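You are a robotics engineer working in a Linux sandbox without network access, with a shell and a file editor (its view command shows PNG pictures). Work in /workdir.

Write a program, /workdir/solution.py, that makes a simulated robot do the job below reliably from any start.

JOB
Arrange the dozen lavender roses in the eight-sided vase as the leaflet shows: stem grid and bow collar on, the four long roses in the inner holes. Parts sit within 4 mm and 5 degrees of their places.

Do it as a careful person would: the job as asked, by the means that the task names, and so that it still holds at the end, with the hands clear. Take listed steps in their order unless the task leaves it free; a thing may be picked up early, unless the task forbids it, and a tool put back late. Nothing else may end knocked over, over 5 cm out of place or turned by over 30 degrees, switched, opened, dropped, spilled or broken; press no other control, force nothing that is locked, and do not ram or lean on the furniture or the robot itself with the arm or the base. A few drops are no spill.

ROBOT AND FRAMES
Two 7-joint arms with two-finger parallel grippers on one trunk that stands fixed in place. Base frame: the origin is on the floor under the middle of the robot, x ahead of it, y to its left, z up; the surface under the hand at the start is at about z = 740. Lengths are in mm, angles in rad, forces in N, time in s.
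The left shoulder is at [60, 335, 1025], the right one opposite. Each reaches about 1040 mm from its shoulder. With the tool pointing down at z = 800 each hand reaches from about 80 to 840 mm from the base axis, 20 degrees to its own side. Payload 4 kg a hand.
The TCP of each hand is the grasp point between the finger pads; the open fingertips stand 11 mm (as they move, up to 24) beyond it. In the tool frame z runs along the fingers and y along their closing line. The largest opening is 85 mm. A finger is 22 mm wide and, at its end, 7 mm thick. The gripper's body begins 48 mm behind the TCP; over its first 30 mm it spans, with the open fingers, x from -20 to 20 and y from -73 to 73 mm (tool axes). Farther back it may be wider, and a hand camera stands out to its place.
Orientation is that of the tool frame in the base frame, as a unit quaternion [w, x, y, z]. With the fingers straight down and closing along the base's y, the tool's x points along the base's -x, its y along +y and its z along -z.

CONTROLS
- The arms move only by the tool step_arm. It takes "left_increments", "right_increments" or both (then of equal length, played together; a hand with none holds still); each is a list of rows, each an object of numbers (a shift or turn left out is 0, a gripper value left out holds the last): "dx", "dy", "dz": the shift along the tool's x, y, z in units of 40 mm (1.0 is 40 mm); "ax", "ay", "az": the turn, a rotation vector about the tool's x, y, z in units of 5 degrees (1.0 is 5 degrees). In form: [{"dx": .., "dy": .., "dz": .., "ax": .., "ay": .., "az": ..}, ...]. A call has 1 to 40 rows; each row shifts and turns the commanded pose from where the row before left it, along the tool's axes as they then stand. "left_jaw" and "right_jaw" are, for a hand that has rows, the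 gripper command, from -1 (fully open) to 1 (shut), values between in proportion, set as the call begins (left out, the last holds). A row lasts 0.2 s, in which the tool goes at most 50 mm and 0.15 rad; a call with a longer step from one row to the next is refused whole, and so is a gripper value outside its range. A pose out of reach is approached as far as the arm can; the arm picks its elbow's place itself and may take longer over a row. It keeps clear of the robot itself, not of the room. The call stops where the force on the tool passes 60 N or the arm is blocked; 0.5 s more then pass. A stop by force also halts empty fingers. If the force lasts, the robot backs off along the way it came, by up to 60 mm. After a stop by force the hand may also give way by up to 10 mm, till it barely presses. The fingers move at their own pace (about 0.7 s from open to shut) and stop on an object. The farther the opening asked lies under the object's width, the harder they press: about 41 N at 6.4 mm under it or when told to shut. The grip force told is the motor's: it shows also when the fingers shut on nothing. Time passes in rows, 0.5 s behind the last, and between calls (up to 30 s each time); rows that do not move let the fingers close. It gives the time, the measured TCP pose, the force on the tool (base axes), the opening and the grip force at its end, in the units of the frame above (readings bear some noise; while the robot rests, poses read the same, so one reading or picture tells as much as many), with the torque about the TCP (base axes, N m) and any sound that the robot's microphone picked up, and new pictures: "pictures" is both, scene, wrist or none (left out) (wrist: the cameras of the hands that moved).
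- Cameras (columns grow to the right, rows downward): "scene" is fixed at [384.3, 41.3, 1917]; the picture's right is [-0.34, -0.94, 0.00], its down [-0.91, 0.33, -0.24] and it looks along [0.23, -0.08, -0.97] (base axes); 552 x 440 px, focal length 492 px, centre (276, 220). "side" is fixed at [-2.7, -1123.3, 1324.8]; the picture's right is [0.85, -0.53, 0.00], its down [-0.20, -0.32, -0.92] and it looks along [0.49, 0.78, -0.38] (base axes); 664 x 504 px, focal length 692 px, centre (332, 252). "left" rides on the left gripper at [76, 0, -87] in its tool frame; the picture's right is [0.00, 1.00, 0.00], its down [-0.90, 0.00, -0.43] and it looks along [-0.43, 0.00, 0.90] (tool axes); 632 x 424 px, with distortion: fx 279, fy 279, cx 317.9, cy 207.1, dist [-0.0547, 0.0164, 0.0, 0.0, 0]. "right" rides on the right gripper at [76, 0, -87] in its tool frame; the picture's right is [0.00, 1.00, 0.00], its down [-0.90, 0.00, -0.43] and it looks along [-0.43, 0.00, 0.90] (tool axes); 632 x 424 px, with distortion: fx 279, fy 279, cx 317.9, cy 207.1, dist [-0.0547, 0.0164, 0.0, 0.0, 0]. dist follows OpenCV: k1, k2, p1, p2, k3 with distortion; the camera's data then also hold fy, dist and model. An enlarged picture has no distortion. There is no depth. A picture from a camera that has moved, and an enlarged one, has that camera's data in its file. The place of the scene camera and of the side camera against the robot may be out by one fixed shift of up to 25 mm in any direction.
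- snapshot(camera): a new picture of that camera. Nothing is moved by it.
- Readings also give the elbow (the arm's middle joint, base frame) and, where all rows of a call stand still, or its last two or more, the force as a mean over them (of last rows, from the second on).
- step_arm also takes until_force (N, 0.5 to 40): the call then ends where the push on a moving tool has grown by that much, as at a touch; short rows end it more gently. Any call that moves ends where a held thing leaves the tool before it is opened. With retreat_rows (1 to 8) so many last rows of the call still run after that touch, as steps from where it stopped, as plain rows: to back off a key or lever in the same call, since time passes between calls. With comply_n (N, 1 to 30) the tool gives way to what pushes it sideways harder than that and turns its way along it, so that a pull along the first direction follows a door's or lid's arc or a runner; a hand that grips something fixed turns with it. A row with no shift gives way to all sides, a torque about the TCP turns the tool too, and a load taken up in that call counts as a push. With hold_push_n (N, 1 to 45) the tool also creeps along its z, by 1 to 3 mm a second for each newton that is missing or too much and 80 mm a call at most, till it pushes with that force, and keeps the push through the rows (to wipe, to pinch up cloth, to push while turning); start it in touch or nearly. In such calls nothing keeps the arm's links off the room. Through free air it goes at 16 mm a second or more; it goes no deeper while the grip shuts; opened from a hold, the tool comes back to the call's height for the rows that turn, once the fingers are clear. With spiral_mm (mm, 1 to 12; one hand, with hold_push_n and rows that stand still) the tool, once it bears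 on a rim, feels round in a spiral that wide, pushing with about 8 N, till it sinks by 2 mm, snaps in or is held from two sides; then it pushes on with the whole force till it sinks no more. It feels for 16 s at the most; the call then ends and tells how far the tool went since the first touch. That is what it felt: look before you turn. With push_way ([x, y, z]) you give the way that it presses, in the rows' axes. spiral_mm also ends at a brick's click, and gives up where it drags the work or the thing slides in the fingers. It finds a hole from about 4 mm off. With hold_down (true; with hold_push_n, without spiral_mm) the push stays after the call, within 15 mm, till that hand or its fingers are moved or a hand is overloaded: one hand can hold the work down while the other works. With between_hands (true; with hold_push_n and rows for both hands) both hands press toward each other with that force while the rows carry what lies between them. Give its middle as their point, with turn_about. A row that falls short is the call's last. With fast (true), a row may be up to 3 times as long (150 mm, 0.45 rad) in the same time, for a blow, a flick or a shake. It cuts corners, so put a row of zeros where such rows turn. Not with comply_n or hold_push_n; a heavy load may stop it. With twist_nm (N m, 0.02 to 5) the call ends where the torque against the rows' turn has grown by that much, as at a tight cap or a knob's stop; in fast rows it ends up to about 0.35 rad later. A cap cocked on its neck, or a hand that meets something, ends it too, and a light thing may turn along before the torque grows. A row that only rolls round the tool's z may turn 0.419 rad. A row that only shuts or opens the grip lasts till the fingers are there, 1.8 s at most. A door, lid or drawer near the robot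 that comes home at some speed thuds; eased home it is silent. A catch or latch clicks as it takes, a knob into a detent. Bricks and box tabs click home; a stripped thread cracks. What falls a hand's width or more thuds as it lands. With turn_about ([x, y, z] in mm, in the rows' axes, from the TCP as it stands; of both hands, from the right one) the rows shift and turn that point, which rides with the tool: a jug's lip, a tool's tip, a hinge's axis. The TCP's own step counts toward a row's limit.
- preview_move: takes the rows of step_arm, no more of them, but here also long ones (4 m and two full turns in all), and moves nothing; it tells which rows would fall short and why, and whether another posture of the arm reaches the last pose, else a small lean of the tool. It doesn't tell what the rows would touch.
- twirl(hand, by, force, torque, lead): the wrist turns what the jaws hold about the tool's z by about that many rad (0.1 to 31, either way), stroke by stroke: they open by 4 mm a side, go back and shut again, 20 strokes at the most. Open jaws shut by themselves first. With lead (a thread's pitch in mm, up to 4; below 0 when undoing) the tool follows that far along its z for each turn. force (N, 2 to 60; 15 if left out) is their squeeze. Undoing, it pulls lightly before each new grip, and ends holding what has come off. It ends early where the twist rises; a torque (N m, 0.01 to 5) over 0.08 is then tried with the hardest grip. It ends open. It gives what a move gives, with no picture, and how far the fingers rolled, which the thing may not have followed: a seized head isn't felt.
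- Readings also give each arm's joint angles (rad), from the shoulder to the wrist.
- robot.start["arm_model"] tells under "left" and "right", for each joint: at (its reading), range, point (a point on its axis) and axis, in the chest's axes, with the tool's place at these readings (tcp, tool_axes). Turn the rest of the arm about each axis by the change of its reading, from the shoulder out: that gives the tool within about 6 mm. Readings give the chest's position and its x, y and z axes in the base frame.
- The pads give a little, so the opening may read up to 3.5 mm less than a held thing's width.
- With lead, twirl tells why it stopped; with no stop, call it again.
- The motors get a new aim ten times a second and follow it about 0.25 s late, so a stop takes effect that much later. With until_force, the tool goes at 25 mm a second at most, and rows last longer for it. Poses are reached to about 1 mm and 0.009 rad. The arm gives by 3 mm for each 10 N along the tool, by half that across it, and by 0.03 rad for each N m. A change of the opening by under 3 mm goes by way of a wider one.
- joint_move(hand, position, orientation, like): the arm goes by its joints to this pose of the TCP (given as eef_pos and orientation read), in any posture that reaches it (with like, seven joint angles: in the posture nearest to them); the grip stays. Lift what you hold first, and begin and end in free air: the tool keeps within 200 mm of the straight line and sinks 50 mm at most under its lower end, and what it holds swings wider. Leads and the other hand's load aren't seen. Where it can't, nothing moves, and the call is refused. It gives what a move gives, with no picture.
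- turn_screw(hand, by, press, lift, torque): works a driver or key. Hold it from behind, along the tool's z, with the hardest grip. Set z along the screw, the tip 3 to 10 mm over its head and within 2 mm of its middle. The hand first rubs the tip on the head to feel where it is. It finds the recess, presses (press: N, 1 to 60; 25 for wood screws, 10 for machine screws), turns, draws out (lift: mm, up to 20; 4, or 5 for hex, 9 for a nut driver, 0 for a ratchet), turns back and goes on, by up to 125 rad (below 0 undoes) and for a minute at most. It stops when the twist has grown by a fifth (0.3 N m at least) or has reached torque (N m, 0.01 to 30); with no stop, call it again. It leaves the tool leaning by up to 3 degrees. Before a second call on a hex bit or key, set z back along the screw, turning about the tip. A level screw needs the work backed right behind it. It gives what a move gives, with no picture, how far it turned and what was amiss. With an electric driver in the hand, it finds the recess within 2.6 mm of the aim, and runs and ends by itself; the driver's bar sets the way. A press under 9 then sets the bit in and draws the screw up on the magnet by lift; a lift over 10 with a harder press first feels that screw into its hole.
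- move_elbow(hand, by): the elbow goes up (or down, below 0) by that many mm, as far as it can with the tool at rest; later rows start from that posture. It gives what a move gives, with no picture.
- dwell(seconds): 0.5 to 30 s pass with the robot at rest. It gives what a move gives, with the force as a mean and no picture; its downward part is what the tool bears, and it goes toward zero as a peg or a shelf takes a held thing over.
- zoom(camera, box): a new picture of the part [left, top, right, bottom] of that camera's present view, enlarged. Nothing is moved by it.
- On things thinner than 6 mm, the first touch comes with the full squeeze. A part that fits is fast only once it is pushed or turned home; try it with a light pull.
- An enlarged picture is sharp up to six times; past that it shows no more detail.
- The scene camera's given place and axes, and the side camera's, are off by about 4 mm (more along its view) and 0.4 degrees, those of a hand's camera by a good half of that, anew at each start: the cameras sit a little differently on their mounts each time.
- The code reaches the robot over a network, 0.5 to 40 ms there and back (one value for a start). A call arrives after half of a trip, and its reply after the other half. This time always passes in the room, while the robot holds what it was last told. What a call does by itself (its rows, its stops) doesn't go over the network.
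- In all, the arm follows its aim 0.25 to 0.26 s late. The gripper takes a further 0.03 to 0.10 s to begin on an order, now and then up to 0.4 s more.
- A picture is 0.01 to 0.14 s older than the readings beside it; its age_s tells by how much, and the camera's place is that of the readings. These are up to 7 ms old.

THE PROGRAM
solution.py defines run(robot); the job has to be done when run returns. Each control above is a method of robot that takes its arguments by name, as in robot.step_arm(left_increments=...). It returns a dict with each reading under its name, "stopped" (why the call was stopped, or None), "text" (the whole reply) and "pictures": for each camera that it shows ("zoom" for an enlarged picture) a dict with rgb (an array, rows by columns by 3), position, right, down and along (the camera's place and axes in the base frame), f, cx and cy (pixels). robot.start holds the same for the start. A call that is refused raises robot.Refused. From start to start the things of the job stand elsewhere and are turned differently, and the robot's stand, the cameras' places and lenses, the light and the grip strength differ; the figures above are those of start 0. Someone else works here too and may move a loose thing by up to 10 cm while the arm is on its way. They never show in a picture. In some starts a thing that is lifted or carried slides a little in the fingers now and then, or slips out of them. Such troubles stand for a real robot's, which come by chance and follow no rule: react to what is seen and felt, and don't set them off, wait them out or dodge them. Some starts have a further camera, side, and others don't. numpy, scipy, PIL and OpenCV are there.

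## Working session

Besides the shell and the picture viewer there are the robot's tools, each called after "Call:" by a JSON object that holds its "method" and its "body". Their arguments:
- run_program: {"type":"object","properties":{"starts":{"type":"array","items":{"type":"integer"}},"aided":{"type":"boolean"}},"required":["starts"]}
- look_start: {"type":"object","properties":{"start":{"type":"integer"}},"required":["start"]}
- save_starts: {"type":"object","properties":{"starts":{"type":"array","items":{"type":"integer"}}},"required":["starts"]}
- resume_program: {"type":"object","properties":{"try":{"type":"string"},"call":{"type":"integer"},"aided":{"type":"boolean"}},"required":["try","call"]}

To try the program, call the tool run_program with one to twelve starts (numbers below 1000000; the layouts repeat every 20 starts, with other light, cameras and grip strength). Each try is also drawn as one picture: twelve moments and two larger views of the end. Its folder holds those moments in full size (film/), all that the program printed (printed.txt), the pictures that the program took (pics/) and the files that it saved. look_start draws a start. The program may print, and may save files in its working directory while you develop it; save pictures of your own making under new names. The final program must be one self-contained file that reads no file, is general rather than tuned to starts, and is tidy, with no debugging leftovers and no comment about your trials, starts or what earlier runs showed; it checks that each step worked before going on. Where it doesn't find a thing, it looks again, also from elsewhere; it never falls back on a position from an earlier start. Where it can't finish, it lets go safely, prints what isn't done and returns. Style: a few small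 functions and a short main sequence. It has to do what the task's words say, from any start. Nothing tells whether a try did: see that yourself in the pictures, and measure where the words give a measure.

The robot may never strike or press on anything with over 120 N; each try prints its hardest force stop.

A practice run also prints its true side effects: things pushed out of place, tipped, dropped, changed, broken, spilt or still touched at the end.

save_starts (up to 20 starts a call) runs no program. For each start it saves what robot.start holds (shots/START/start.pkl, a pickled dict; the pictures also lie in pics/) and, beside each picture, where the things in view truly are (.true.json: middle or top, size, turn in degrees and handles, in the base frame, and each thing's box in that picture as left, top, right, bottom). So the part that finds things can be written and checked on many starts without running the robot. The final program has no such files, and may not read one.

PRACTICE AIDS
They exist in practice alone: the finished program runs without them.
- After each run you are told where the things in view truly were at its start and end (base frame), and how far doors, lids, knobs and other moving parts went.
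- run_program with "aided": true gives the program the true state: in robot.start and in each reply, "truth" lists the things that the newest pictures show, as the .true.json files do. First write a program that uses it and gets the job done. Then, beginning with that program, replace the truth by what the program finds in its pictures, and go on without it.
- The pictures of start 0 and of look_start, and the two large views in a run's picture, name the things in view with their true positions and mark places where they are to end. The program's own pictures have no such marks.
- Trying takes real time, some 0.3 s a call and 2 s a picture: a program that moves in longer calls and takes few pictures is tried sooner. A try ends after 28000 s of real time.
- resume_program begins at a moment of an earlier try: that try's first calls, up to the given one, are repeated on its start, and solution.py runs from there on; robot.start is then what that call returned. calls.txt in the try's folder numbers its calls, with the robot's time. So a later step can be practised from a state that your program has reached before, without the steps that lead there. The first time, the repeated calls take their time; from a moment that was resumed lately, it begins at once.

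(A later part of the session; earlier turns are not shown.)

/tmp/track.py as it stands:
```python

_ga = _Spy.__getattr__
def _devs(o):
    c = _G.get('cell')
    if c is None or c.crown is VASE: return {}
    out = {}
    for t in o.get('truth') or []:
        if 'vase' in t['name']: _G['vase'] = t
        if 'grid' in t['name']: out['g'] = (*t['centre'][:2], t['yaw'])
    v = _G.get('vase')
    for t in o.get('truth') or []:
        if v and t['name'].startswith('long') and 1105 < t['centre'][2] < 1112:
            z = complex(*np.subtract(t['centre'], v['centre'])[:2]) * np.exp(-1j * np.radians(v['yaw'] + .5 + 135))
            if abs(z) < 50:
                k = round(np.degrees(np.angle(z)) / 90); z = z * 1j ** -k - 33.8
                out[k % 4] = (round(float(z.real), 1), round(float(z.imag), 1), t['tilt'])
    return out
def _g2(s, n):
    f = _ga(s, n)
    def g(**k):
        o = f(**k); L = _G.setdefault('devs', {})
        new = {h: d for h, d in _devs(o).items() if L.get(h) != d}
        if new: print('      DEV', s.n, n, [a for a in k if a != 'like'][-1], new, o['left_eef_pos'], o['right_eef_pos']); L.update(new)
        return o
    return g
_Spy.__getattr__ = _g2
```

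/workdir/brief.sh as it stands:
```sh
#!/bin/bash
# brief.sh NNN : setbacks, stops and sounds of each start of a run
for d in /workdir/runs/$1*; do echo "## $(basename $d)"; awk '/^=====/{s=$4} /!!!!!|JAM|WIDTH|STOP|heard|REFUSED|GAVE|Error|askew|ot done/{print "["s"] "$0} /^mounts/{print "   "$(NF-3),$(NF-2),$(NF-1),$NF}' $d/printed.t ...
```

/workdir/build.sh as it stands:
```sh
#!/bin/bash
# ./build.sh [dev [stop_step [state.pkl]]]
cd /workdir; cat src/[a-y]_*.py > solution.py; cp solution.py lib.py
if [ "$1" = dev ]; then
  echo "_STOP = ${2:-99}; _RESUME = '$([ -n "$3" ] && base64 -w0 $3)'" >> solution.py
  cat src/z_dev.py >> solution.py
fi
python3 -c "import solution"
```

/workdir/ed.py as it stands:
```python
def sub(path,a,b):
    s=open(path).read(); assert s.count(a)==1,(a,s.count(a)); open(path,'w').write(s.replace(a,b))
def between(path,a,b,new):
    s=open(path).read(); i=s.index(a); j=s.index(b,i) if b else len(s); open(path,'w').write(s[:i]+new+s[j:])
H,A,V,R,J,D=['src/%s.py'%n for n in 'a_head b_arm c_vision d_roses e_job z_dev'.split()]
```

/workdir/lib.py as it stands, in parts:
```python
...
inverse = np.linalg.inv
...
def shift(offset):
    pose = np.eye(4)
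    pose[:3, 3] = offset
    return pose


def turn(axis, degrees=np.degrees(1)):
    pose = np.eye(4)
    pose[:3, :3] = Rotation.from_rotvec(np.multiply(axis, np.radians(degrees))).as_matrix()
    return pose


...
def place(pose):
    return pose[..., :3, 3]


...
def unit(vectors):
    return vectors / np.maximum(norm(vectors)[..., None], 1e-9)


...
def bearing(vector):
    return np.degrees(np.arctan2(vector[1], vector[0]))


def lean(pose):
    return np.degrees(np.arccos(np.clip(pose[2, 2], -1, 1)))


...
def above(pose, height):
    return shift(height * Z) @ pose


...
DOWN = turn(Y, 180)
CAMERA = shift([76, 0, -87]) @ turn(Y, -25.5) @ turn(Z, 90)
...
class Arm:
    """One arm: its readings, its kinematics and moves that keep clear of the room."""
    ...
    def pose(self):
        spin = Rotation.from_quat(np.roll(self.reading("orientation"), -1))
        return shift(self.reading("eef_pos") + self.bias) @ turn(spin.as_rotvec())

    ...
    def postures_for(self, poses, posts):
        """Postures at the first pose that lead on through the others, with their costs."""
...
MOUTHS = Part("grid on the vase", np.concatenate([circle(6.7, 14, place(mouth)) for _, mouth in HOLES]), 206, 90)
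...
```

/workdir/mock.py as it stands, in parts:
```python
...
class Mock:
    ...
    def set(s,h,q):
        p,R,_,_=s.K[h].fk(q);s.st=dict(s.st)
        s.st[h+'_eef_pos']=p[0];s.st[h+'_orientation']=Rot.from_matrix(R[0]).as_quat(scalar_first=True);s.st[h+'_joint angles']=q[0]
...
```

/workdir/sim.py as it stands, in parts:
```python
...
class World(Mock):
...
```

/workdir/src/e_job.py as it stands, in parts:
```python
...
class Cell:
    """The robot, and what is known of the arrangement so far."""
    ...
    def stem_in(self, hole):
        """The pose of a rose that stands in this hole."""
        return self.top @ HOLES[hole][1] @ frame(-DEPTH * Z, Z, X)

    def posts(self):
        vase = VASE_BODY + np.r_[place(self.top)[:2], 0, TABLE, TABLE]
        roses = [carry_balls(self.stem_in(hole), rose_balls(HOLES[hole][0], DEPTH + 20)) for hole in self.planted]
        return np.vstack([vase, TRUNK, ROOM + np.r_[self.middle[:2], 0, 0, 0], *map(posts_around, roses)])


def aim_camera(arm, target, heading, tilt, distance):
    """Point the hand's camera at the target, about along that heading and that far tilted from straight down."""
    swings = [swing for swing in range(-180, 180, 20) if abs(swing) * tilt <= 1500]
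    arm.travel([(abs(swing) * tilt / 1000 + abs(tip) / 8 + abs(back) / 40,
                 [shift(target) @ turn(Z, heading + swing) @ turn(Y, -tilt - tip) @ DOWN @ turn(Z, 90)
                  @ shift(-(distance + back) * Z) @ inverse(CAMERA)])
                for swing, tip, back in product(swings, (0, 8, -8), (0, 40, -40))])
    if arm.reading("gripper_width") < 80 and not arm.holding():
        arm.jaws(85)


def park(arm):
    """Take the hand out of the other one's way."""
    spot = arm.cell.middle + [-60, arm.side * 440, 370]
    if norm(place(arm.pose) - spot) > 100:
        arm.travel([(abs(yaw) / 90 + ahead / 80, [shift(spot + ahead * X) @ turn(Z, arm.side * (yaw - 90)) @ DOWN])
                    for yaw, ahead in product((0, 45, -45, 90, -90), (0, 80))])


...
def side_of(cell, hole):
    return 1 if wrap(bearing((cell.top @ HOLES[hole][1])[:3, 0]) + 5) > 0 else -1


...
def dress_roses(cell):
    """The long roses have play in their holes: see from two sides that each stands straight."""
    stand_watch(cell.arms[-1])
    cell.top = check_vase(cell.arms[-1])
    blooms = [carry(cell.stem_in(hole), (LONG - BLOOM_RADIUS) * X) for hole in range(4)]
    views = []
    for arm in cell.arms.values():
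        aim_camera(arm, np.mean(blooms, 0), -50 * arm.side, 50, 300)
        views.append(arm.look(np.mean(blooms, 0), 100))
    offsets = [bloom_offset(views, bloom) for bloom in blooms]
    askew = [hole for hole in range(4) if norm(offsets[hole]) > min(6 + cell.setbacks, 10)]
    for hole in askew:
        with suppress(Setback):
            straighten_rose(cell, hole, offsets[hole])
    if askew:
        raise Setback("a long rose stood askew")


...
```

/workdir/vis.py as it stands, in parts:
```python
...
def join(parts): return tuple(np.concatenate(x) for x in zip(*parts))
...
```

```bash
cd /workdir && cat > t17.py <<'E'
from sim import *
def setup(n):
    W=World(n,0); c=W.cell=lib.Cell(W); c.top=above(W.P['vase'],6)@turn(Z,90); c.crown=MOUTHS; c.planted=set(range(12)); return W,c
if __name__=='__main__':
  for n in (0,1,12):
    W,c=setup(n); T=place(c.top)+487*Z
    for arm in c.arms.values():
        print(n,arm.name,'rows tilt 45,55,65,75,90,110; cols heading 20..110')
        for tilt in (45,55,65,75,90,110):
            o=[]
            for dist in (220,300):
              for roll in (0,180):
                for h in (20,35,50,65,80,95,110):
                    p=shift(T)@turn(Z,-h*arm.side)@turn(Y,-tilt)@DOWN@turn(Z,90+roll)@shift(-dist*Z)@inverse(CAMERA)
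                    r=arm.postures_for([p],c.posts()); o.append('%.1f'%r[0][0] if r else ' - ')
                o.append('|')
            print(tilt,*o)
E
time python3 t17.py
```

```text
0 left rows tilt 45,55,65,75,90,110; cols heading 20..110
45  -   -   -   -   -   -   -  | 3.6 3.4 2.7 1.8 2.1  -   -  |  -   -   -   -   -   -   -  | 2.3 2.2 1.7 1.3  -   -   -  |
55  -   -   -   -   -   -   -  | 4.2 3.9 2.9 2.0 2.0 3.2  -  |  -   -   -   -   -   -   -  | 3.0 2.5 1.9 1.4 1.2  -   -  |
65  -   -   -   -   -   -   -  | 4.4 4.2 2.9 2.0 2.0 2.3  -  |  -   -   -   -   -   -   -  | 3.2 2.9 1.9 1.5 1.1 1.2  -  |
75 3.3 4.0 5.2  -   -   -   -  | 4.6 4.3 3.3 2.1 2.0 2.2 3.2 | 2.7 2.6 4.4  -   -   -   -  | 3.1 3.2 2.2 1.5 1.2 1.1  -  |
90 2.9 2.9 3.2 3.7 4.0  -   -  | 5.6 5.3 3.5 2.4 2.4 2.5 2.7 | 1.6 1.7 1.9 3.0 3.3  -   -  | 4.3 4.7 3.1 1.7 1.3 1.1 1.2 |
110 3.1 3.1 2.7 3.3 3.6 4.1  -  |  -   -  5.3 4.3 3.1  -   -  | 1.8 1.9 1.8 2.9 2.7 2.8  -  |  -   -   -  2.9 1.6 1.3 1.2 |
0 right rows tilt 45,55,65,75,90,110; cols heading 20..110
45  -   -   -   -   -   -   -  | 2.9 3.0 2.8 2.5 2.5  -   -  |  -   -   -   -   -   -   -  | 2.3 2.1 1.6 1.3  -   -   -  |
55  -   -   -   -   -   -   -  | 3.3 3.3 3.1 2.8 2.5 3.3  -  |  -   -   -   -   -   -   -  | 2.6 2.4 1.8 1.3 1.2  -   -  |
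65  -   -   -   -   -   -   -  | 3.5 3.7 3.0 2.8 2.4 2.1  -  |  -   -   -   -   -   -   -  | 3.5 3.0 1.8 1.4 1.1 1.5  -  |
75 2.6 3.7 5.4  -   -   -   -  | 3.6 3.8 3.3 2.8 2.4 2.0 2.5 | 2.6 2.7 4.4  -   -   -   -  | 3.1 3.4 2.0 1.4 1.1 1.1  -  |
90 1.9 2.4 3.5 4.6 4.6  -   -  | 4.6 4.8 3.6 3.2 2.8 2.2 1.8 | 1.5 1.6 2.0 3.0 3.6  -   -  | 4.4 4.7 2.9 1.6 1.2 1.0 1.2 |
110 2.1 2.6 2.9 4.2 4.1 3.8  -  | 4.8 5.7  -   -   -  2.9 2.4 | 1.8 2.0 1.7 2.7 2.7 2.8  -  |  -   -   -  2.9 1.5 1.2 1.2 |
1 left rows tilt 45,55,65,75,90,110; cols heading 20..110
45  -   -   -   -   -   -   -  | 5.2 4.8 3.7 3.3 2.7  -   -  |  -   -   -   -   -   -   -  |  -  3.5 2.5 2.2  -   -   -  |
55  -   -   -   -   -   -   -  |  -  5.3 4.0 3.5 2.9 2.9  -  |  -   -   -   -   -   -   -  | 4.9 3.7 2.5 2.3 2.1  -   -  |
65  -   -   -   -   -   -   -  |  -  5.2 4.0 3.5 2.8 2.8 4.0 |  -   -   -   -   -   -   -  |  -  3.6 2.6 2.3 2.1 2.1  -  |
75 4.7 5.3 5.3  -   -   -   -  | 5.8 5.2 4.1 3.5 2.8 2.8 3.1 |  -  4.7  -   -   -   -   -  |  -  3.4 2.7 2.4 2.2 2.0 3.3 |
90 5.6 5.6 4.7 3.9 3.5  -   -  |  -   -  5.7 4.1 3.2 3.0 3.3 |  -  4.2 4.0 3.0  -   -   -  |  -   -  3.9 2.6 2.3 2.1 2.0 |
110  -  5.7 4.5 3.8 3.0 3.1 5.0 |  -   -   -   -  4.0 3.9  -  | 4.8 4.0 3.1 2.7 2.4 2.6  -  |  -   -   -  4.0 2.6 2.4 2.2 |
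1 right rows tilt 45,55,65,75,90,110; cols heading 20..110
45  -   -   -   -   -   -   -  |  -  3.5 3.5 2.9 2.2 1.8  -  |  -   -   -   -   -   -   -  |  -  2.3 2.3 1.8 1.3  -   -  |
55  -   -   -   -   -   -   -  |  -  4.2 4.1 3.3 2.3 1.8 2.9 |  -   -   -   -   -   -   -  |  -  2.7 2.7 2.0 1.4 1.2  -  |
65  -   -   -   -   -   -   -  |  -  4.4 4.4 3.3 2.4 1.7 2.1 |  -   -   -   -   -   -   -  |  -  3.2 2.9 2.1 1.6 1.2 1.3 |
75  -  4.2 4.3 5.7  -   -   -  |  -  4.5 4.7 3.7 2.5 1.8 2.1 |  -  3.0 2.8 4.4  -   -   -  |  -  3.2 3.2 2.3 1.7 1.3 1.2 |
90  -  2.9 3.2 3.6 4.1 3.7  -  |  -  5.2  -  3.7 2.8 2.1 2.3 |  -  1.7 1.9 2.0 3.0 3.1  -  |  -  4.5 4.6 3.3 1.7 1.5 1.2 |
110  -  3.2 3.4 3.2 3.7 3.2 3.8 | 4.4  -   -   -  4.1 2.9 3.1 |  -  2.0 2.1 2.0 2.9 2.6 2.8 |  -  4.6  -  5.3 3.0 1.7 1.4 |
12 left rows tilt 45,55,65,75,90,110; cols heading 20..110
45  -   -   -   -   -   -   -  | 3.8 3.6 3.0 2.2 2.1 2.4  -  |  -   -   -   -   -   -   -  | 2.5 2.7 2.0 1.6 1.3  -   -  |
55  -   -   -   -   -   -   -  | 4.3 4.1 3.3 2.3 2.2 2.4 3.9 |  -   -   -   -   -   -   -  | 3.3  -  2.6 1.7 1.3 1.2  -  |
65  -   -   -   -   -   -   -  | 5.2 4.3 3.2 2.2 2.2 2.3 2.5 |  -   -   -   -   -   -   -  | 4.5 4.4 2.7 1.7 1.3 1.1 2.8 |
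75 3.6 2.9 3.8 4.4  -   -   -  | 4.5 4.4 3.8 2.4 2.2 2.3 2.4 | 4.0 2.4 3.2 4.8  -   -   -  | 4.0 4.1 2.5 1.7 1.4 1.1 1.1 |
90 3.0 3.0 2.7 3.3 3.9 4.9  -  | 5.6 6.0 5.1 3.0 2.6 2.6 2.6 | 2.2 2.7 2.3 2.9 3.0  -   -  | 4.3  -   -  2.5 1.5 1.2 1.0 |
110 3.1 3.2 2.8 2.2 3.6 3.9 4.2 |  -   -   -  5.5 3.6  -   -  | 2.3 3.2 2.5 2.3 2.7 2.6 3.3 |  -   -   -   -  2.1 1.4 1.2 |
12 right rows tilt 45,55,65,75,90,110; cols heading 20..110
45  -   -   -   -   -   -   -  | 3.2 3.4 3.2 2.9 2.4 2.3  -  |  -   -   -   -   -   -   -  | 2.7 3.2 2.0 1.6 1.3  -   -  |
55  -   -   -   -   -   -   -  | 3.4 4.0 3.5 3.2 2.7 2.2 3.3 |  -   -   -   -   -   -   -  | 3.6  -  2.4 1.7 1.3 1.3  -  |
65  -   -   -   -   -   -   -  | 4.3 4.1 3.4 3.1 2.7 2.1 1.7 |  -   -   -   -   -   -   -  | 5.0  -  2.4 1.7 1.3 1.1  -  |
75 2.7 2.6 4.1 5.2  -   -   -  | 3.6 3.9 3.7 3.2 2.7 2.1 1.5 |  -  2.6 4.5  -   -   -   -  | 4.5 4.5 2.2 1.7 1.3 1.1 1.1 |
90 2.2 2.6 3.0 4.3 4.4 4.9  -  | 4.7 5.7 5.4 3.8 3.0 2.3 1.7 | 2.7 3.1 2.4 3.0 3.1  -   -  | 4.5  -   -  2.3 1.5 1.2 1.1 |
110 2.3 3.0 3.0 3.2 4.1 3.7 3.4 |  -   -   -   -   -  3.1 2.4 | 2.7  -  2.4 2.4 2.7 2.7 3.6 |  -   -   -   -  1.8 1.4 1.2 |
real	0m27.186s
user	0m26.635s
sys	0m0.127s
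```

```bash
cd /workdir && python3 - <<'E'
from ed import *
sub(J,"def aim_camera(arm, target, heading, tilt, distance):","def aim_camera(arm, target, heading, tilt, distance, roll=90):")
sub(J,"@ turn(Y, -tilt - tip) @ DOWN @ turn(Z, 90)","@ turn(Y, -tilt - tip) @ DOWN @ turn(Z, roll)")
sub(J,"aim_camera(arm, np.mean(blooms, 0), -50 * arm.side, 50, 300)","aim_camera(arm, np.mean(blooms, 0), -55 * arm.side, 50, 290, roll=-90)")
E
./build.sh; cat > t18.py <<'E'
from t17 import *
def go(a):
    n,dyaw=a
    W,c=setup(n); c.top=c.top@turn(Z,dyaw); log=[]
    lib.Arm.look=lambda self,*a,**k: FV(self.pose@CAMERA)
    lib.check_vase=lambda arm:c.top
    lib.bloom_offset=lambda v,m:(log.append('%.0f/%.0f'%(bearing(v[0].pose[:,2]),bearing(v[1].pose[:,2]))) if not log else 0, unit((m-place(c.top))*[1,1,0])*10)[1]
    S=lib.straighten_rose
    def st(c,h,o):
        t=W.st['time']
        try: S(c,h,o); a=c.arms[side_of(c,h)]; log.append(f"h{h} b{bearing(c.stem_in(h)[:,0]):.0f} via {bearing(-a.pose[:,2]):.0f} p{lean(a.pose)-90:.0f} t{W.st['time']-t:.0f}")
        except Setback as e: log.append(f'h{h} FAIL {e}')
    lib.straighten_rose=st
    c.planted=set()
    for a in c.arms.values(): park(a)
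    c.planted=set(range(12))
    try: lib.dress_roses(c)
    except Setback as e: log.append(str(e))
    return n,dyaw,' | '.join(log)
from multiprocessing import Pool
with Pool(maxtasksperchild=1) as p:
    for r in p.imap(go,[(n,0) for n in (0,1,3,4,5,8,11,12)]+[(5,15),(5,-25)]): print(*r,flush=True)
E
time python3 t18.py
```

```text
0 0 -55/55 | h0 b67 via 90 p16 t10 | h1 b157 via 119 p16 t11 | h2 b-113 via -111 p16 t10 | h3 b-23 via -82 p12 t12 | a long rose stood askew
1 0 -55/55 | h0 b49 via 89 p16 t10 | h1 b139 via 118 p16 t11 | h2 b-131 via -104 p16 t10 | h3 b-41 via -69 p16 t12 | a long rose stood askew
3 0 -55/55 | h0 b67 via 83 p16 t11 | h1 b157 via 119 p16 t12 | h2 b-113 via -111 p16 t10 | h3 b-23 via -75 p17 t13 | a long rose stood askew
4 0 -55/55 | h0 b67 via 90 p16 t10 | h1 b157 via 119 p16 t11 | h2 b-113 via -111 p16 t10 | h3 b-23 via -82 p17 t12 | a long rose stood askew
5 0 -55/55 | h0 b68 via 76 p16 t11 | h1 b158 via 119 p16 t12 | h2 b-112 via -111 p16 t10 | h3 b-22 via -75 p17 t12 | a long rose stood askew
8 0 -55/55 | h0 b67 via 83 p16 t11 | h1 b157 via 132 p16 t13 | h2 b-113 via -111 p16 t10 | h3 b-23 via -75 p17 t12 | a long rose stood askew
11 0 -55/55 | h0 b56 via 76 p16 t11 | h1 b146 via 118 p16 t12 | h2 b-124 via -111 p16 t10 | h3 b-34 via -75 p16 t12 | a long rose stood askew
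12 0 -55/55 | h0 b67 via 76 p16 t12 | h1 b157 via 112 p17 t11 | h2 b-113 via -111 p16 t10 | h3 b-23 via -75 p17 t12 | a long rose stood askew
5 15 -55/55 | h0 b83 via 83 p16 t11 | h1 b173 via 119 p17 t11 | h2 b-97 via -97 p16 t11 | h3 b-7 via -68 p12 t11 | a long rose stood askew
5 -25 -55/55 | h0 b43 via 75 p16 t12 | h1 b133 via 111 p16 t11 | h2 b-137 via -111 p16 t10 | h3 b-47 via -76 p16 t11 | a long rose stood askew
real	0m46.417s
user	1m29.323s
sys	0m0.447s
```

```bash
cd /workdir; ./build.sh dev && cat /tmp/track.py >> solution.py && cp /tmp/track.py track_hook.txt && python3 -c "import solution"
```

```text
(no output)
```

Call:
{"method": "run_program", "body": {"starts": [3,2,21,4], "aided": true}}

```text
start 3: the program ran to its end; ended at 1259 s after 678 calls; force stops 0; side effects: none; picture: runs/030_start3/film.png
truly, at the start (base frame, mm): eight-sided vase middle [500.0, 90.0, 840.0], turned -68.0 degrees; stem grid middle [340.0, 88.0, 774.0], turned -71.0 degrees; bow collar middle [680.0, 90.0, 755.0], turned 90.0 degrees; long lavender rose middle [646.0, 462.0, 754.0], turned 180.0 degrees; long lavender rose middle [646.0, 373.0, 754.0], turned 180.0 degrees; long lavender rose middle [646.0, -193.0, 754.0], turned 180.0 degrees; long lavender rose middle [646.0, -282.0, 754.0], turned 180.0 degrees; short lavender rose middle [524.0, 418.0, 754.0], turned 0.0 degrees; short lavender rose middle [524.0, 328.0, 754.0], turned 0.0 degrees; short lavender rose middle [524.0, 268.0, 754.0], turned 0.0 degrees; short lavender rose middle [524.0, 208.0, 754.0], turned 0.0 degrees; short lavender rose middle [524.0, -28.0, 754.0], turned 0.0 degrees; short lavender rose middle [524.0, -88.0, 754.0], turned 0.0 degrees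; short lavender rose middle [524.0, -148.0, 754.0], turned 0.0 degrees; short lavender rose middle [524.0, -238.0, 754.0], turned 0.0 degrees
truly, at the end (base frame, mm): eight-sided vase middle [500.0, 90.0, 840.0], turned -68.0 degrees; stem grid middle [501.0, 88.0, 938.0], turned -68.0 degrees; bow collar middle [495.0, 86.0, 933.0], turned -68.0 degrees; long lavender rose middle [467.0, 102.0, 1109.0], turned -93.0 degrees; long lavender rose middle [514.0, 122.0, 1109.0], turned -141.0 degrees; long lavender rose middle [534.0, 75.0, 1109.0], turned 104.0 degrees; long lavender rose middle [488.0, 56.0, 1109.0], turned 83.0 degrees; short lavender rose middle [458.0, 129.0, 1007.0], turned -84.0 degrees; short lavender rose middle [560.0, 87.0, 1007.0], turned -101.0 degrees; short lavender rose middle [542.0, 130.0, 1007.0], turned -89.0 degrees; short lavender rose middle [501.0, 147.0, 1007.0], turned 69.0 degrees; short lavender rose middle [500.0, 29.0, 1007.0], turned 67.0 degrees; short lavender rose middle [542.0, 46.0, 1007.0], turned 104.0 degrees; short lavender rose middle [442.0, 88.0, 1007.0], turned 74.0 degrees; short lavender rose middle [459.0, 47.0, 1007.0], turned 90.0 degrees; folded baby t-shirt middle [513.0, -458.0, 775.0], turned -90.0 degrees

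start 2: the program ran to its end; ended at 1795 s after 819 calls; force stops 0; side effects: none; picture: runs/030_start2/film.png
truly, at the start (base frame, mm): eight-sided vase middle [450.0, 40.0, 840.0], turned -68.0 degrees; stem grid middle [292.0, 40.0, 774.0], turned -68.0 degrees; bow collar middle [630.0, 40.0, 755.0], turned 90.0 degrees; long lavender rose middle [596.0, 412.0, 754.0], turned 180.0 degrees; long lavender rose middle [596.0, 323.0, 754.0], turned 180.0 degrees; long lavender rose middle [596.0, -243.0, 754.0], turned 180.0 degrees; long lavender rose middle [595.0, -332.0, 754.0], turned 180.0 degrees; short lavender rose middle [474.0, 368.0, 754.0], turned 0.0 degrees; short lavender rose middle [474.0, 278.0, 754.0], turned 0.0 degrees; short lavender rose middle [474.0, 218.0, 754.0], turned 0.0 degrees; short lavender rose middle [474.0, 158.0, 754.0], turned 0.0 degrees; short lavender rose middle [474.0, -78.0, 754.0], turned 0.0 degrees; short lavender rose middle [474.0, -138.0, 754.0], turned 0.0 degrees; short lavender rose middle [474.0, -198.0, 754.0], turned 0.0 degrees; short lavender rose middle [474.0, -288.0, 754.0], turned 0.0 degrees; folded baby t-shirt middle [463.0, -508.0, 775.0], turned -90.0 degrees
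truly, at the end (base frame, mm): eight-sided vase middle [396.0, -17.0, 840.0], turned -95.0 degrees; stem grid middle [396.0, -15.0, 948.0], turned -96.0 degrees; bow collar middle [391.0, -14.0, 942.0], turned -95.0 degrees; long lavender rose middle [405.0, 27.0, 1104.0], turned -144.0 degrees; long lavender rose middle [358.0, 28.0, 1102.0], turned -112.0 degrees; long lavender rose middle [398.0, -21.0, 1107.0], turned 74.0 degrees; long lavender rose middle [355.0, -14.0, 1104.0], turned 25.0 degrees; short lavender rose middle [419.0, 41.0, 1003.0], turned -79.0 degrees; short lavender rose middle [377.0, 46.0, 1000.0], turned -104.0 degrees; short lavender rose middle [445.0, 9.0, 1006.0], turned -127.0 degrees; short lavender rose middle [441.0, -37.0, 1009.0], turned -133.0 degrees; short lavender rose middle [363.0, -57.0, 1006.0], turned 31.0 degrees; short lavender rose middle [337.0, -24.0, 1003.0], turned 176.0 degrees; short lavender rose middle [341.0, 18.0, 1000.0], turned 59.0 degrees; short lavender rose middle [407.0, -64.0, 1009.0], turned 70.0 degrees; folded baby t-shirt middle [463.0, -508.0, 775.0], turned -90.0 degrees

start 21: the program ran to its end; ended at 1347 s after 731 calls; force stops 0; side effects: none; picture: runs/030_start21/film.png
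truly, at the start (base frame, mm): eight-sided vase middle [441.0, 143.0, 840.0], turned -86.0 degrees; stem grid middle [292.0, 140.0, 774.0], turned -68.0 degrees; bow collar middle [630.0, 140.0, 755.0], turned 90.0 degrees; long lavender rose middle [596.0, 512.0, 754.0], turned 180.0 degrees; long lavender rose middle [596.0, 423.0, 754.0], turned 180.0 degrees; long lavender rose middle [596.0, -143.0, 754.0], turned 180.0 degrees; long lavender rose middle [596.0, -232.0, 754.0], turned 180.0 degrees; short lavender rose middle [474.0, 468.0, 754.0], turned 0.0 degrees; short lavender rose middle [474.0, 378.0, 754.0], turned 0.0 degrees; short lavender rose middle [474.0, 318.0, 754.0], turned 0.0 degrees; short lavender rose middle [474.0, 258.0, 754.0], turned 0.0 degrees; short lavender rose middle [474.0, 22.0, 754.0], turned 0.0 degrees; short lavender rose middle [474.0, -38.0, 754.0], turned 0.0 degrees; short lavender rose middle [474.0, -98.0, 754.0], turned 0.0 degrees; short lavender rose middle [474.0, -188.0, 754.0], turned 0.0 degrees; rose vase leaflet middle [856.0, 164.0, 873.0], turned -87.0 degrees
truly, at the end (base frame, mm): eight-sided vase middle [441.0, 143.0, 840.0], turned -86.0 degrees; stem grid middle [440.0, 144.0, 938.0], turned -86.0 degrees; bow collar middle [433.0, 143.0, 933.0], turned -86.0 degrees; long lavender rose middle [413.0, 166.0, 1109.0], turned -77.0 degrees; long lavender rose middle [462.0, 172.0, 1109.0], turned -98.0 degrees; long lavender rose middle [467.0, 118.0, 1108.0], turned 113.0 degrees; long lavender rose middle [416.0, 116.0, 1109.0], turned 77.0 degrees; short lavender rose middle [413.0, 197.0, 1007.0], turned -121.0 degrees; short lavender rose middle [492.0, 171.0, 1007.0], turned -98.0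 degrees; short lavender rose middle [384.0, 163.0, 1007.0], turned -91.0 degrees; short lavender rose middle [458.0, 200.0, 1007.0], turned -51.0 degrees; short lavender rose middle [421.0, 88.0, 1007.0], turned 73.0 degrees; short lavender rose middle [496.0, 126.0, 1007.0], turned 110.0 degrees; short lavender rose middle [388.0, 118.0, 1007.0], turned 97.0 degrees; short lavender rose middle [467.0, 92.0, 1007.0], turned 104.0 degrees; folded baby t-shirt middle [463.0, -408.0, 775.0], turned -90.0 degrees

start 4: the program ran to its end; ended at 1046 s after 569 calls; force stops 0; side effects: none; picture: runs/030_start4/film.png
truly, at the start (base frame, mm): eight-sided vase middle [550.0, 90.0, 840.0], turned -68.0 degrees; stem grid middle [392.0, 90.0, 774.0], turned -68.0 degrees; bow collar middle [730.0, 90.0, 755.0], turned 90.0 degrees; long lavender rose middle [696.0, 462.0, 754.0], turned 180.0 degrees; long lavender rose middle [696.0, 373.0, 754.0], turned 180.0 degrees; long lavender rose middle [696.0, -193.0, 754.0], turned 180.0 degrees; long lavender rose middle [696.0, -282.0, 754.0], turned 180.0 degrees; short lavender rose middle [574.0, 418.0, 754.0], turned 0.0 degrees; short lavender rose middle [574.0, 328.0, 754.0], turned 0.0 degrees; short lavender rose middle [574.0, 268.0, 754.0], turned 0.0 degrees; short lavender rose middle [574.0, 208.0, 754.0], turned 0.0 degrees; short lavender rose middle [574.0, -28.0, 754.0], turned 0.0 degrees; short lavender rose middle [574.0, -88.0, 754.0], turned 0.0 degrees; short lavender rose middle [574.0, -148.0, 754.0], turned 0.0 degrees; short lavender rose middle [574.0, -238.0, 754.0], turned 0.0 degrees
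truly, at the end (base frame, mm): eight-sided vase middle [550.0, 90.0, 840.0], turned -68.0 degrees; stem grid middle [551.0, 89.0, 938.0], turned -67.0 degrees; bow collar middle [545.0, 85.0, 933.0], turned -69.0 degrees; long lavender rose middle [563.0, 121.0, 1109.0], turned -78.0 degrees; long lavender rose middle [519.0, 102.0, 1109.0], turned -76.0 degrees; long lavender rose middle [584.0, 76.0, 1109.0], turned 96.0 degrees; long lavender rose middle [540.0, 56.0, 1109.0], turned 83.0 degrees; short lavender rose middle [509.0, 129.0, 1007.0], turned -83.0 degrees; short lavender rose middle [610.0, 89.0, 1007.0], turned -97.0 degrees; short lavender rose middle [592.0, 131.0, 1007.0], turned -89.0 degrees; short lavender rose middle [551.0, 147.0, 1007.0], turned -65.0 degrees; short lavender rose middle [551.0, 30.0, 1007.0], turned 67.0 degrees; short lavender rose middle [593.0, 48.0, 1007.0], turned 97.0 degrees; short lavender rose middle [492.0, 89.0, 1007.0], turned 76.0 degrees; short lavender rose middle [509.0, 47.0, 1007.0], turned 91.0 degrees; folded baby t-shirt middle [563.0, -458.0, 775.0], turned -90.0 degrees
```

```bash
cd /workdir; ./brief.sh 030; python3 dev_end.py 030
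```

```text
## 030_start2
      1 [5]    REFUSED joint_move it found no way there; nothing moved
      1 [7] 479/262 !!!!! SETBACK the right arm finds no clear way
      1 [7] 482/263 !!!!! SETBACK the right arm finds no clear way
      1 [7] 484/264 !!!!! SETBACK the right arm finds no clear way
      1 [7] 486/265 !!!!! SETBACK the right arm finds no clear way
      1 [15] 946/522 !!!!! SETBACK a long rose stood askew
      1 [15] dress roses: a long rose stood askew
      1 [15] 1022/555 !!!!! SETBACK a long rose stood askew
      1 [15] dress roses: a long rose stood askew
      1 [15] 1101/589 !!!!! SETBACK a long rose stood askew
      1 [15] dress roses: a long rose stood askew
      1 [15] 1164/616 !!!!! SETBACK a long rose stood askew
      1 [15] dress roses: a long rose stood askew
      1 [15] 1240/649 !!!!! SETBACK a long rose stood askew
      1 [15] dress roses: a long rose stood askew
      1 [15] 1316/681 !!!!! SETBACK a long rose stood askew
      1 [15] dress roses: a long rose stood askew
      1 [15] 1411/706 !!!!! SETBACK the grid on the vase is not to be found
      1 [15] 1495/732 !!!!! SETBACK the grid on the vase is not to be found
      1 [15] 1552/747 !!!!! SETBACK the grid on the vase is not to be found
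      1 [15] 1617/765 !!!!! SETBACK the grid on the vase is not to be found
      1 [15] 1691/784 !!!!! SETBACK the grid on the vase is not to be found
      1 [15] 1776/811 !!!!! SETBACK the grid on the vase is not to be found
      1 [15] Not done: 'dress roses' and what follows it; 12 of 12 roses are in the vase.
      1    real 2872 cpu 336
818 1794.6 s snapshot
## 030_start21
      1 [2] 214/104 !!!!! SETBACK the left arm finds no clear way
      1 [2] 219/105 !!!!! SETBACK the left arm finds no clear way
     15 [8]    REFUSED joint_move it found no way there; nothing moved
      1 [9]    REFUSED joint_move it found no way there; nothing moved
      1 [13]     890.9 491 step_arm heard: thud
      1 [13]     WIDTH 890.9 491 step_arm left 6.1 -> 0.0 [517.0, 467.2, 890.4]
      1 [13]     STOP 890.9 491 step_arm stopped in row 5 (left hand): the held thing left the tool; the commanded pose is now the measured one
      1 [13] 891/491 !!!!! SETBACK stopped in row 5 (left hand): the held thing left the tool; the commanded pose is now the measured one
      1 [15] 1060/582 !!!!! SETBACK a long rose stood askew
      1 [15] dress roses: a long rose stood askew
      1 [15] 1120/610 !!!!! SETBACK a long rose stood askew
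      1 [15] dress roses: a long rose stood askew
      1 [15] 1179/637 !!!!! SETBACK a long rose stood askew
      1 [15] dress roses: a long rose stood askew
      1 [15] 1220/656 !!!!! SETBACK a long rose stood askew
      1 [15] dress roses: a long rose stood askew
      1 [15] 1254/674 !!!!! SETBACK a long rose stood askew
      1 [15] dress roses: a long rose stood askew
      1 [15] 1302/694 !!!!! SETBACK a long rose stood askew
      1 [15] dress roses: a long rose stood askew
      1    real 2050 cpu 147
715 1346.5 s snapshot
## 030_start3
      1 [2] 211/100 !!!!! SETBACK the left arm finds no clear way
      1 [3] 271/137 !!!!! SETBACK the left arm finds no clear way
      1 [3]     272.3 138 joint_move heard: thud
      1 [3]     WIDTH 272.3 138 joint_move left 6.0 -> 0.0 [613.6, 373.3, 887.9]
      1 [3]     STOP 272.3 138 joint_move stopped (left hand): the held thing left the tool; the commanded pose is now the measured one
      1 [3] 272/138 !!!!! SETBACK stopped (left hand): the held thing left the tool; the commanded pose is now the measured one
      1 [8]    REFUSED joint_move it found no way there; nothing moved
      1 [9]     WIDTH 607.9 336 step_arm right 6.1 -> 0.0 [577.2, -238.7, 798.3]
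      1 [9]     STOP 608.7 337 step_arm stopped in row 2 (right hand): the held thing left the tool; the commanded pose is now the measured one
      1 [9] 609/337 !!!!! SETBACK stopped in row 2 (right hand): the held thing left the tool; the commanded pose is now the measured one
      1 [12]    REFUSED joint_move it found no way there; nothing moved
      1 [14]     WIDTH 942.2 521 step_arm left 6.0 -> 0.1 [587.4, 215.3, 802.7]
      1 [14]     STOP 943.0 522 step_arm stopped in row 2 (left hand): the held thing left the tool; the commanded pose is now the measured one
      1 [14] 943/522 !!!!! SETBACK stopped in row 2 (left hand): the held thing left the tool; the commanded pose is now the measured one
      1 [15] 1061/583 !!!!! SETBACK a long rose stood askew
      1 [15] dress roses: a long rose stood askew
      1 [15] 1116/609 !!!!! SETBACK a long rose stood askew
      1 [15] dress roses: a long rose stood askew
      1 [15] 1167/633 !!!!! SETBACK a long rose stood askew
      1 [15] dress roses: a long rose stood askew
      1 [15] 1223/659 !!!!! SETBACK a long rose stood askew
      1 [15] dress roses: a long rose stood askew
      1    real 1946 cpu 138
676 1258.7 s snapshot
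## 030_start4
      1 [7]    REFUSED joint_move it found no way there; nothing moved
      1 [8]    REFUSED joint_move it found no way there; nothing moved
      1 [12]    REFUSED joint_move it found no way there; nothing moved
      1 [15] 1003/548 !!!!! SETBACK a long rose stood askew
      1 [15] dress roses: a long rose stood askew
      1    real 1618 cpu 112
566 1046.0 s snapshot
030_start2   grid 2.0 -1.0deg  collar 2.8 +0.0deg  long 28.0 25.1 29.0 29.5  short 10.6 7.6 7.9 9.0 11.1 13.0 10.4 9.3
030_start21  grid 1.4 +0.0deg  collar 1.6 +0.0deg  long 3.7 2.6 3.2 2.9  short 2.3 2.5 3.1 2.7 1.4 1.6 0.8 1.4
030_start3   grid 2.2 -0.5deg  collar 1.8 -0.5deg  long 1.3 2.0 2.9 3.5  short 1.4 1.3 2.2 2.0 2.1 3.1 3.2 3.7
030_start4   grid 1.4 +0.5deg  collar 2.7 -1.5deg  long 0.2 1.0 4.0 3.0  short 1.1 1.3 1.9 1.0 2.1 2.3 2.3 2.3
```

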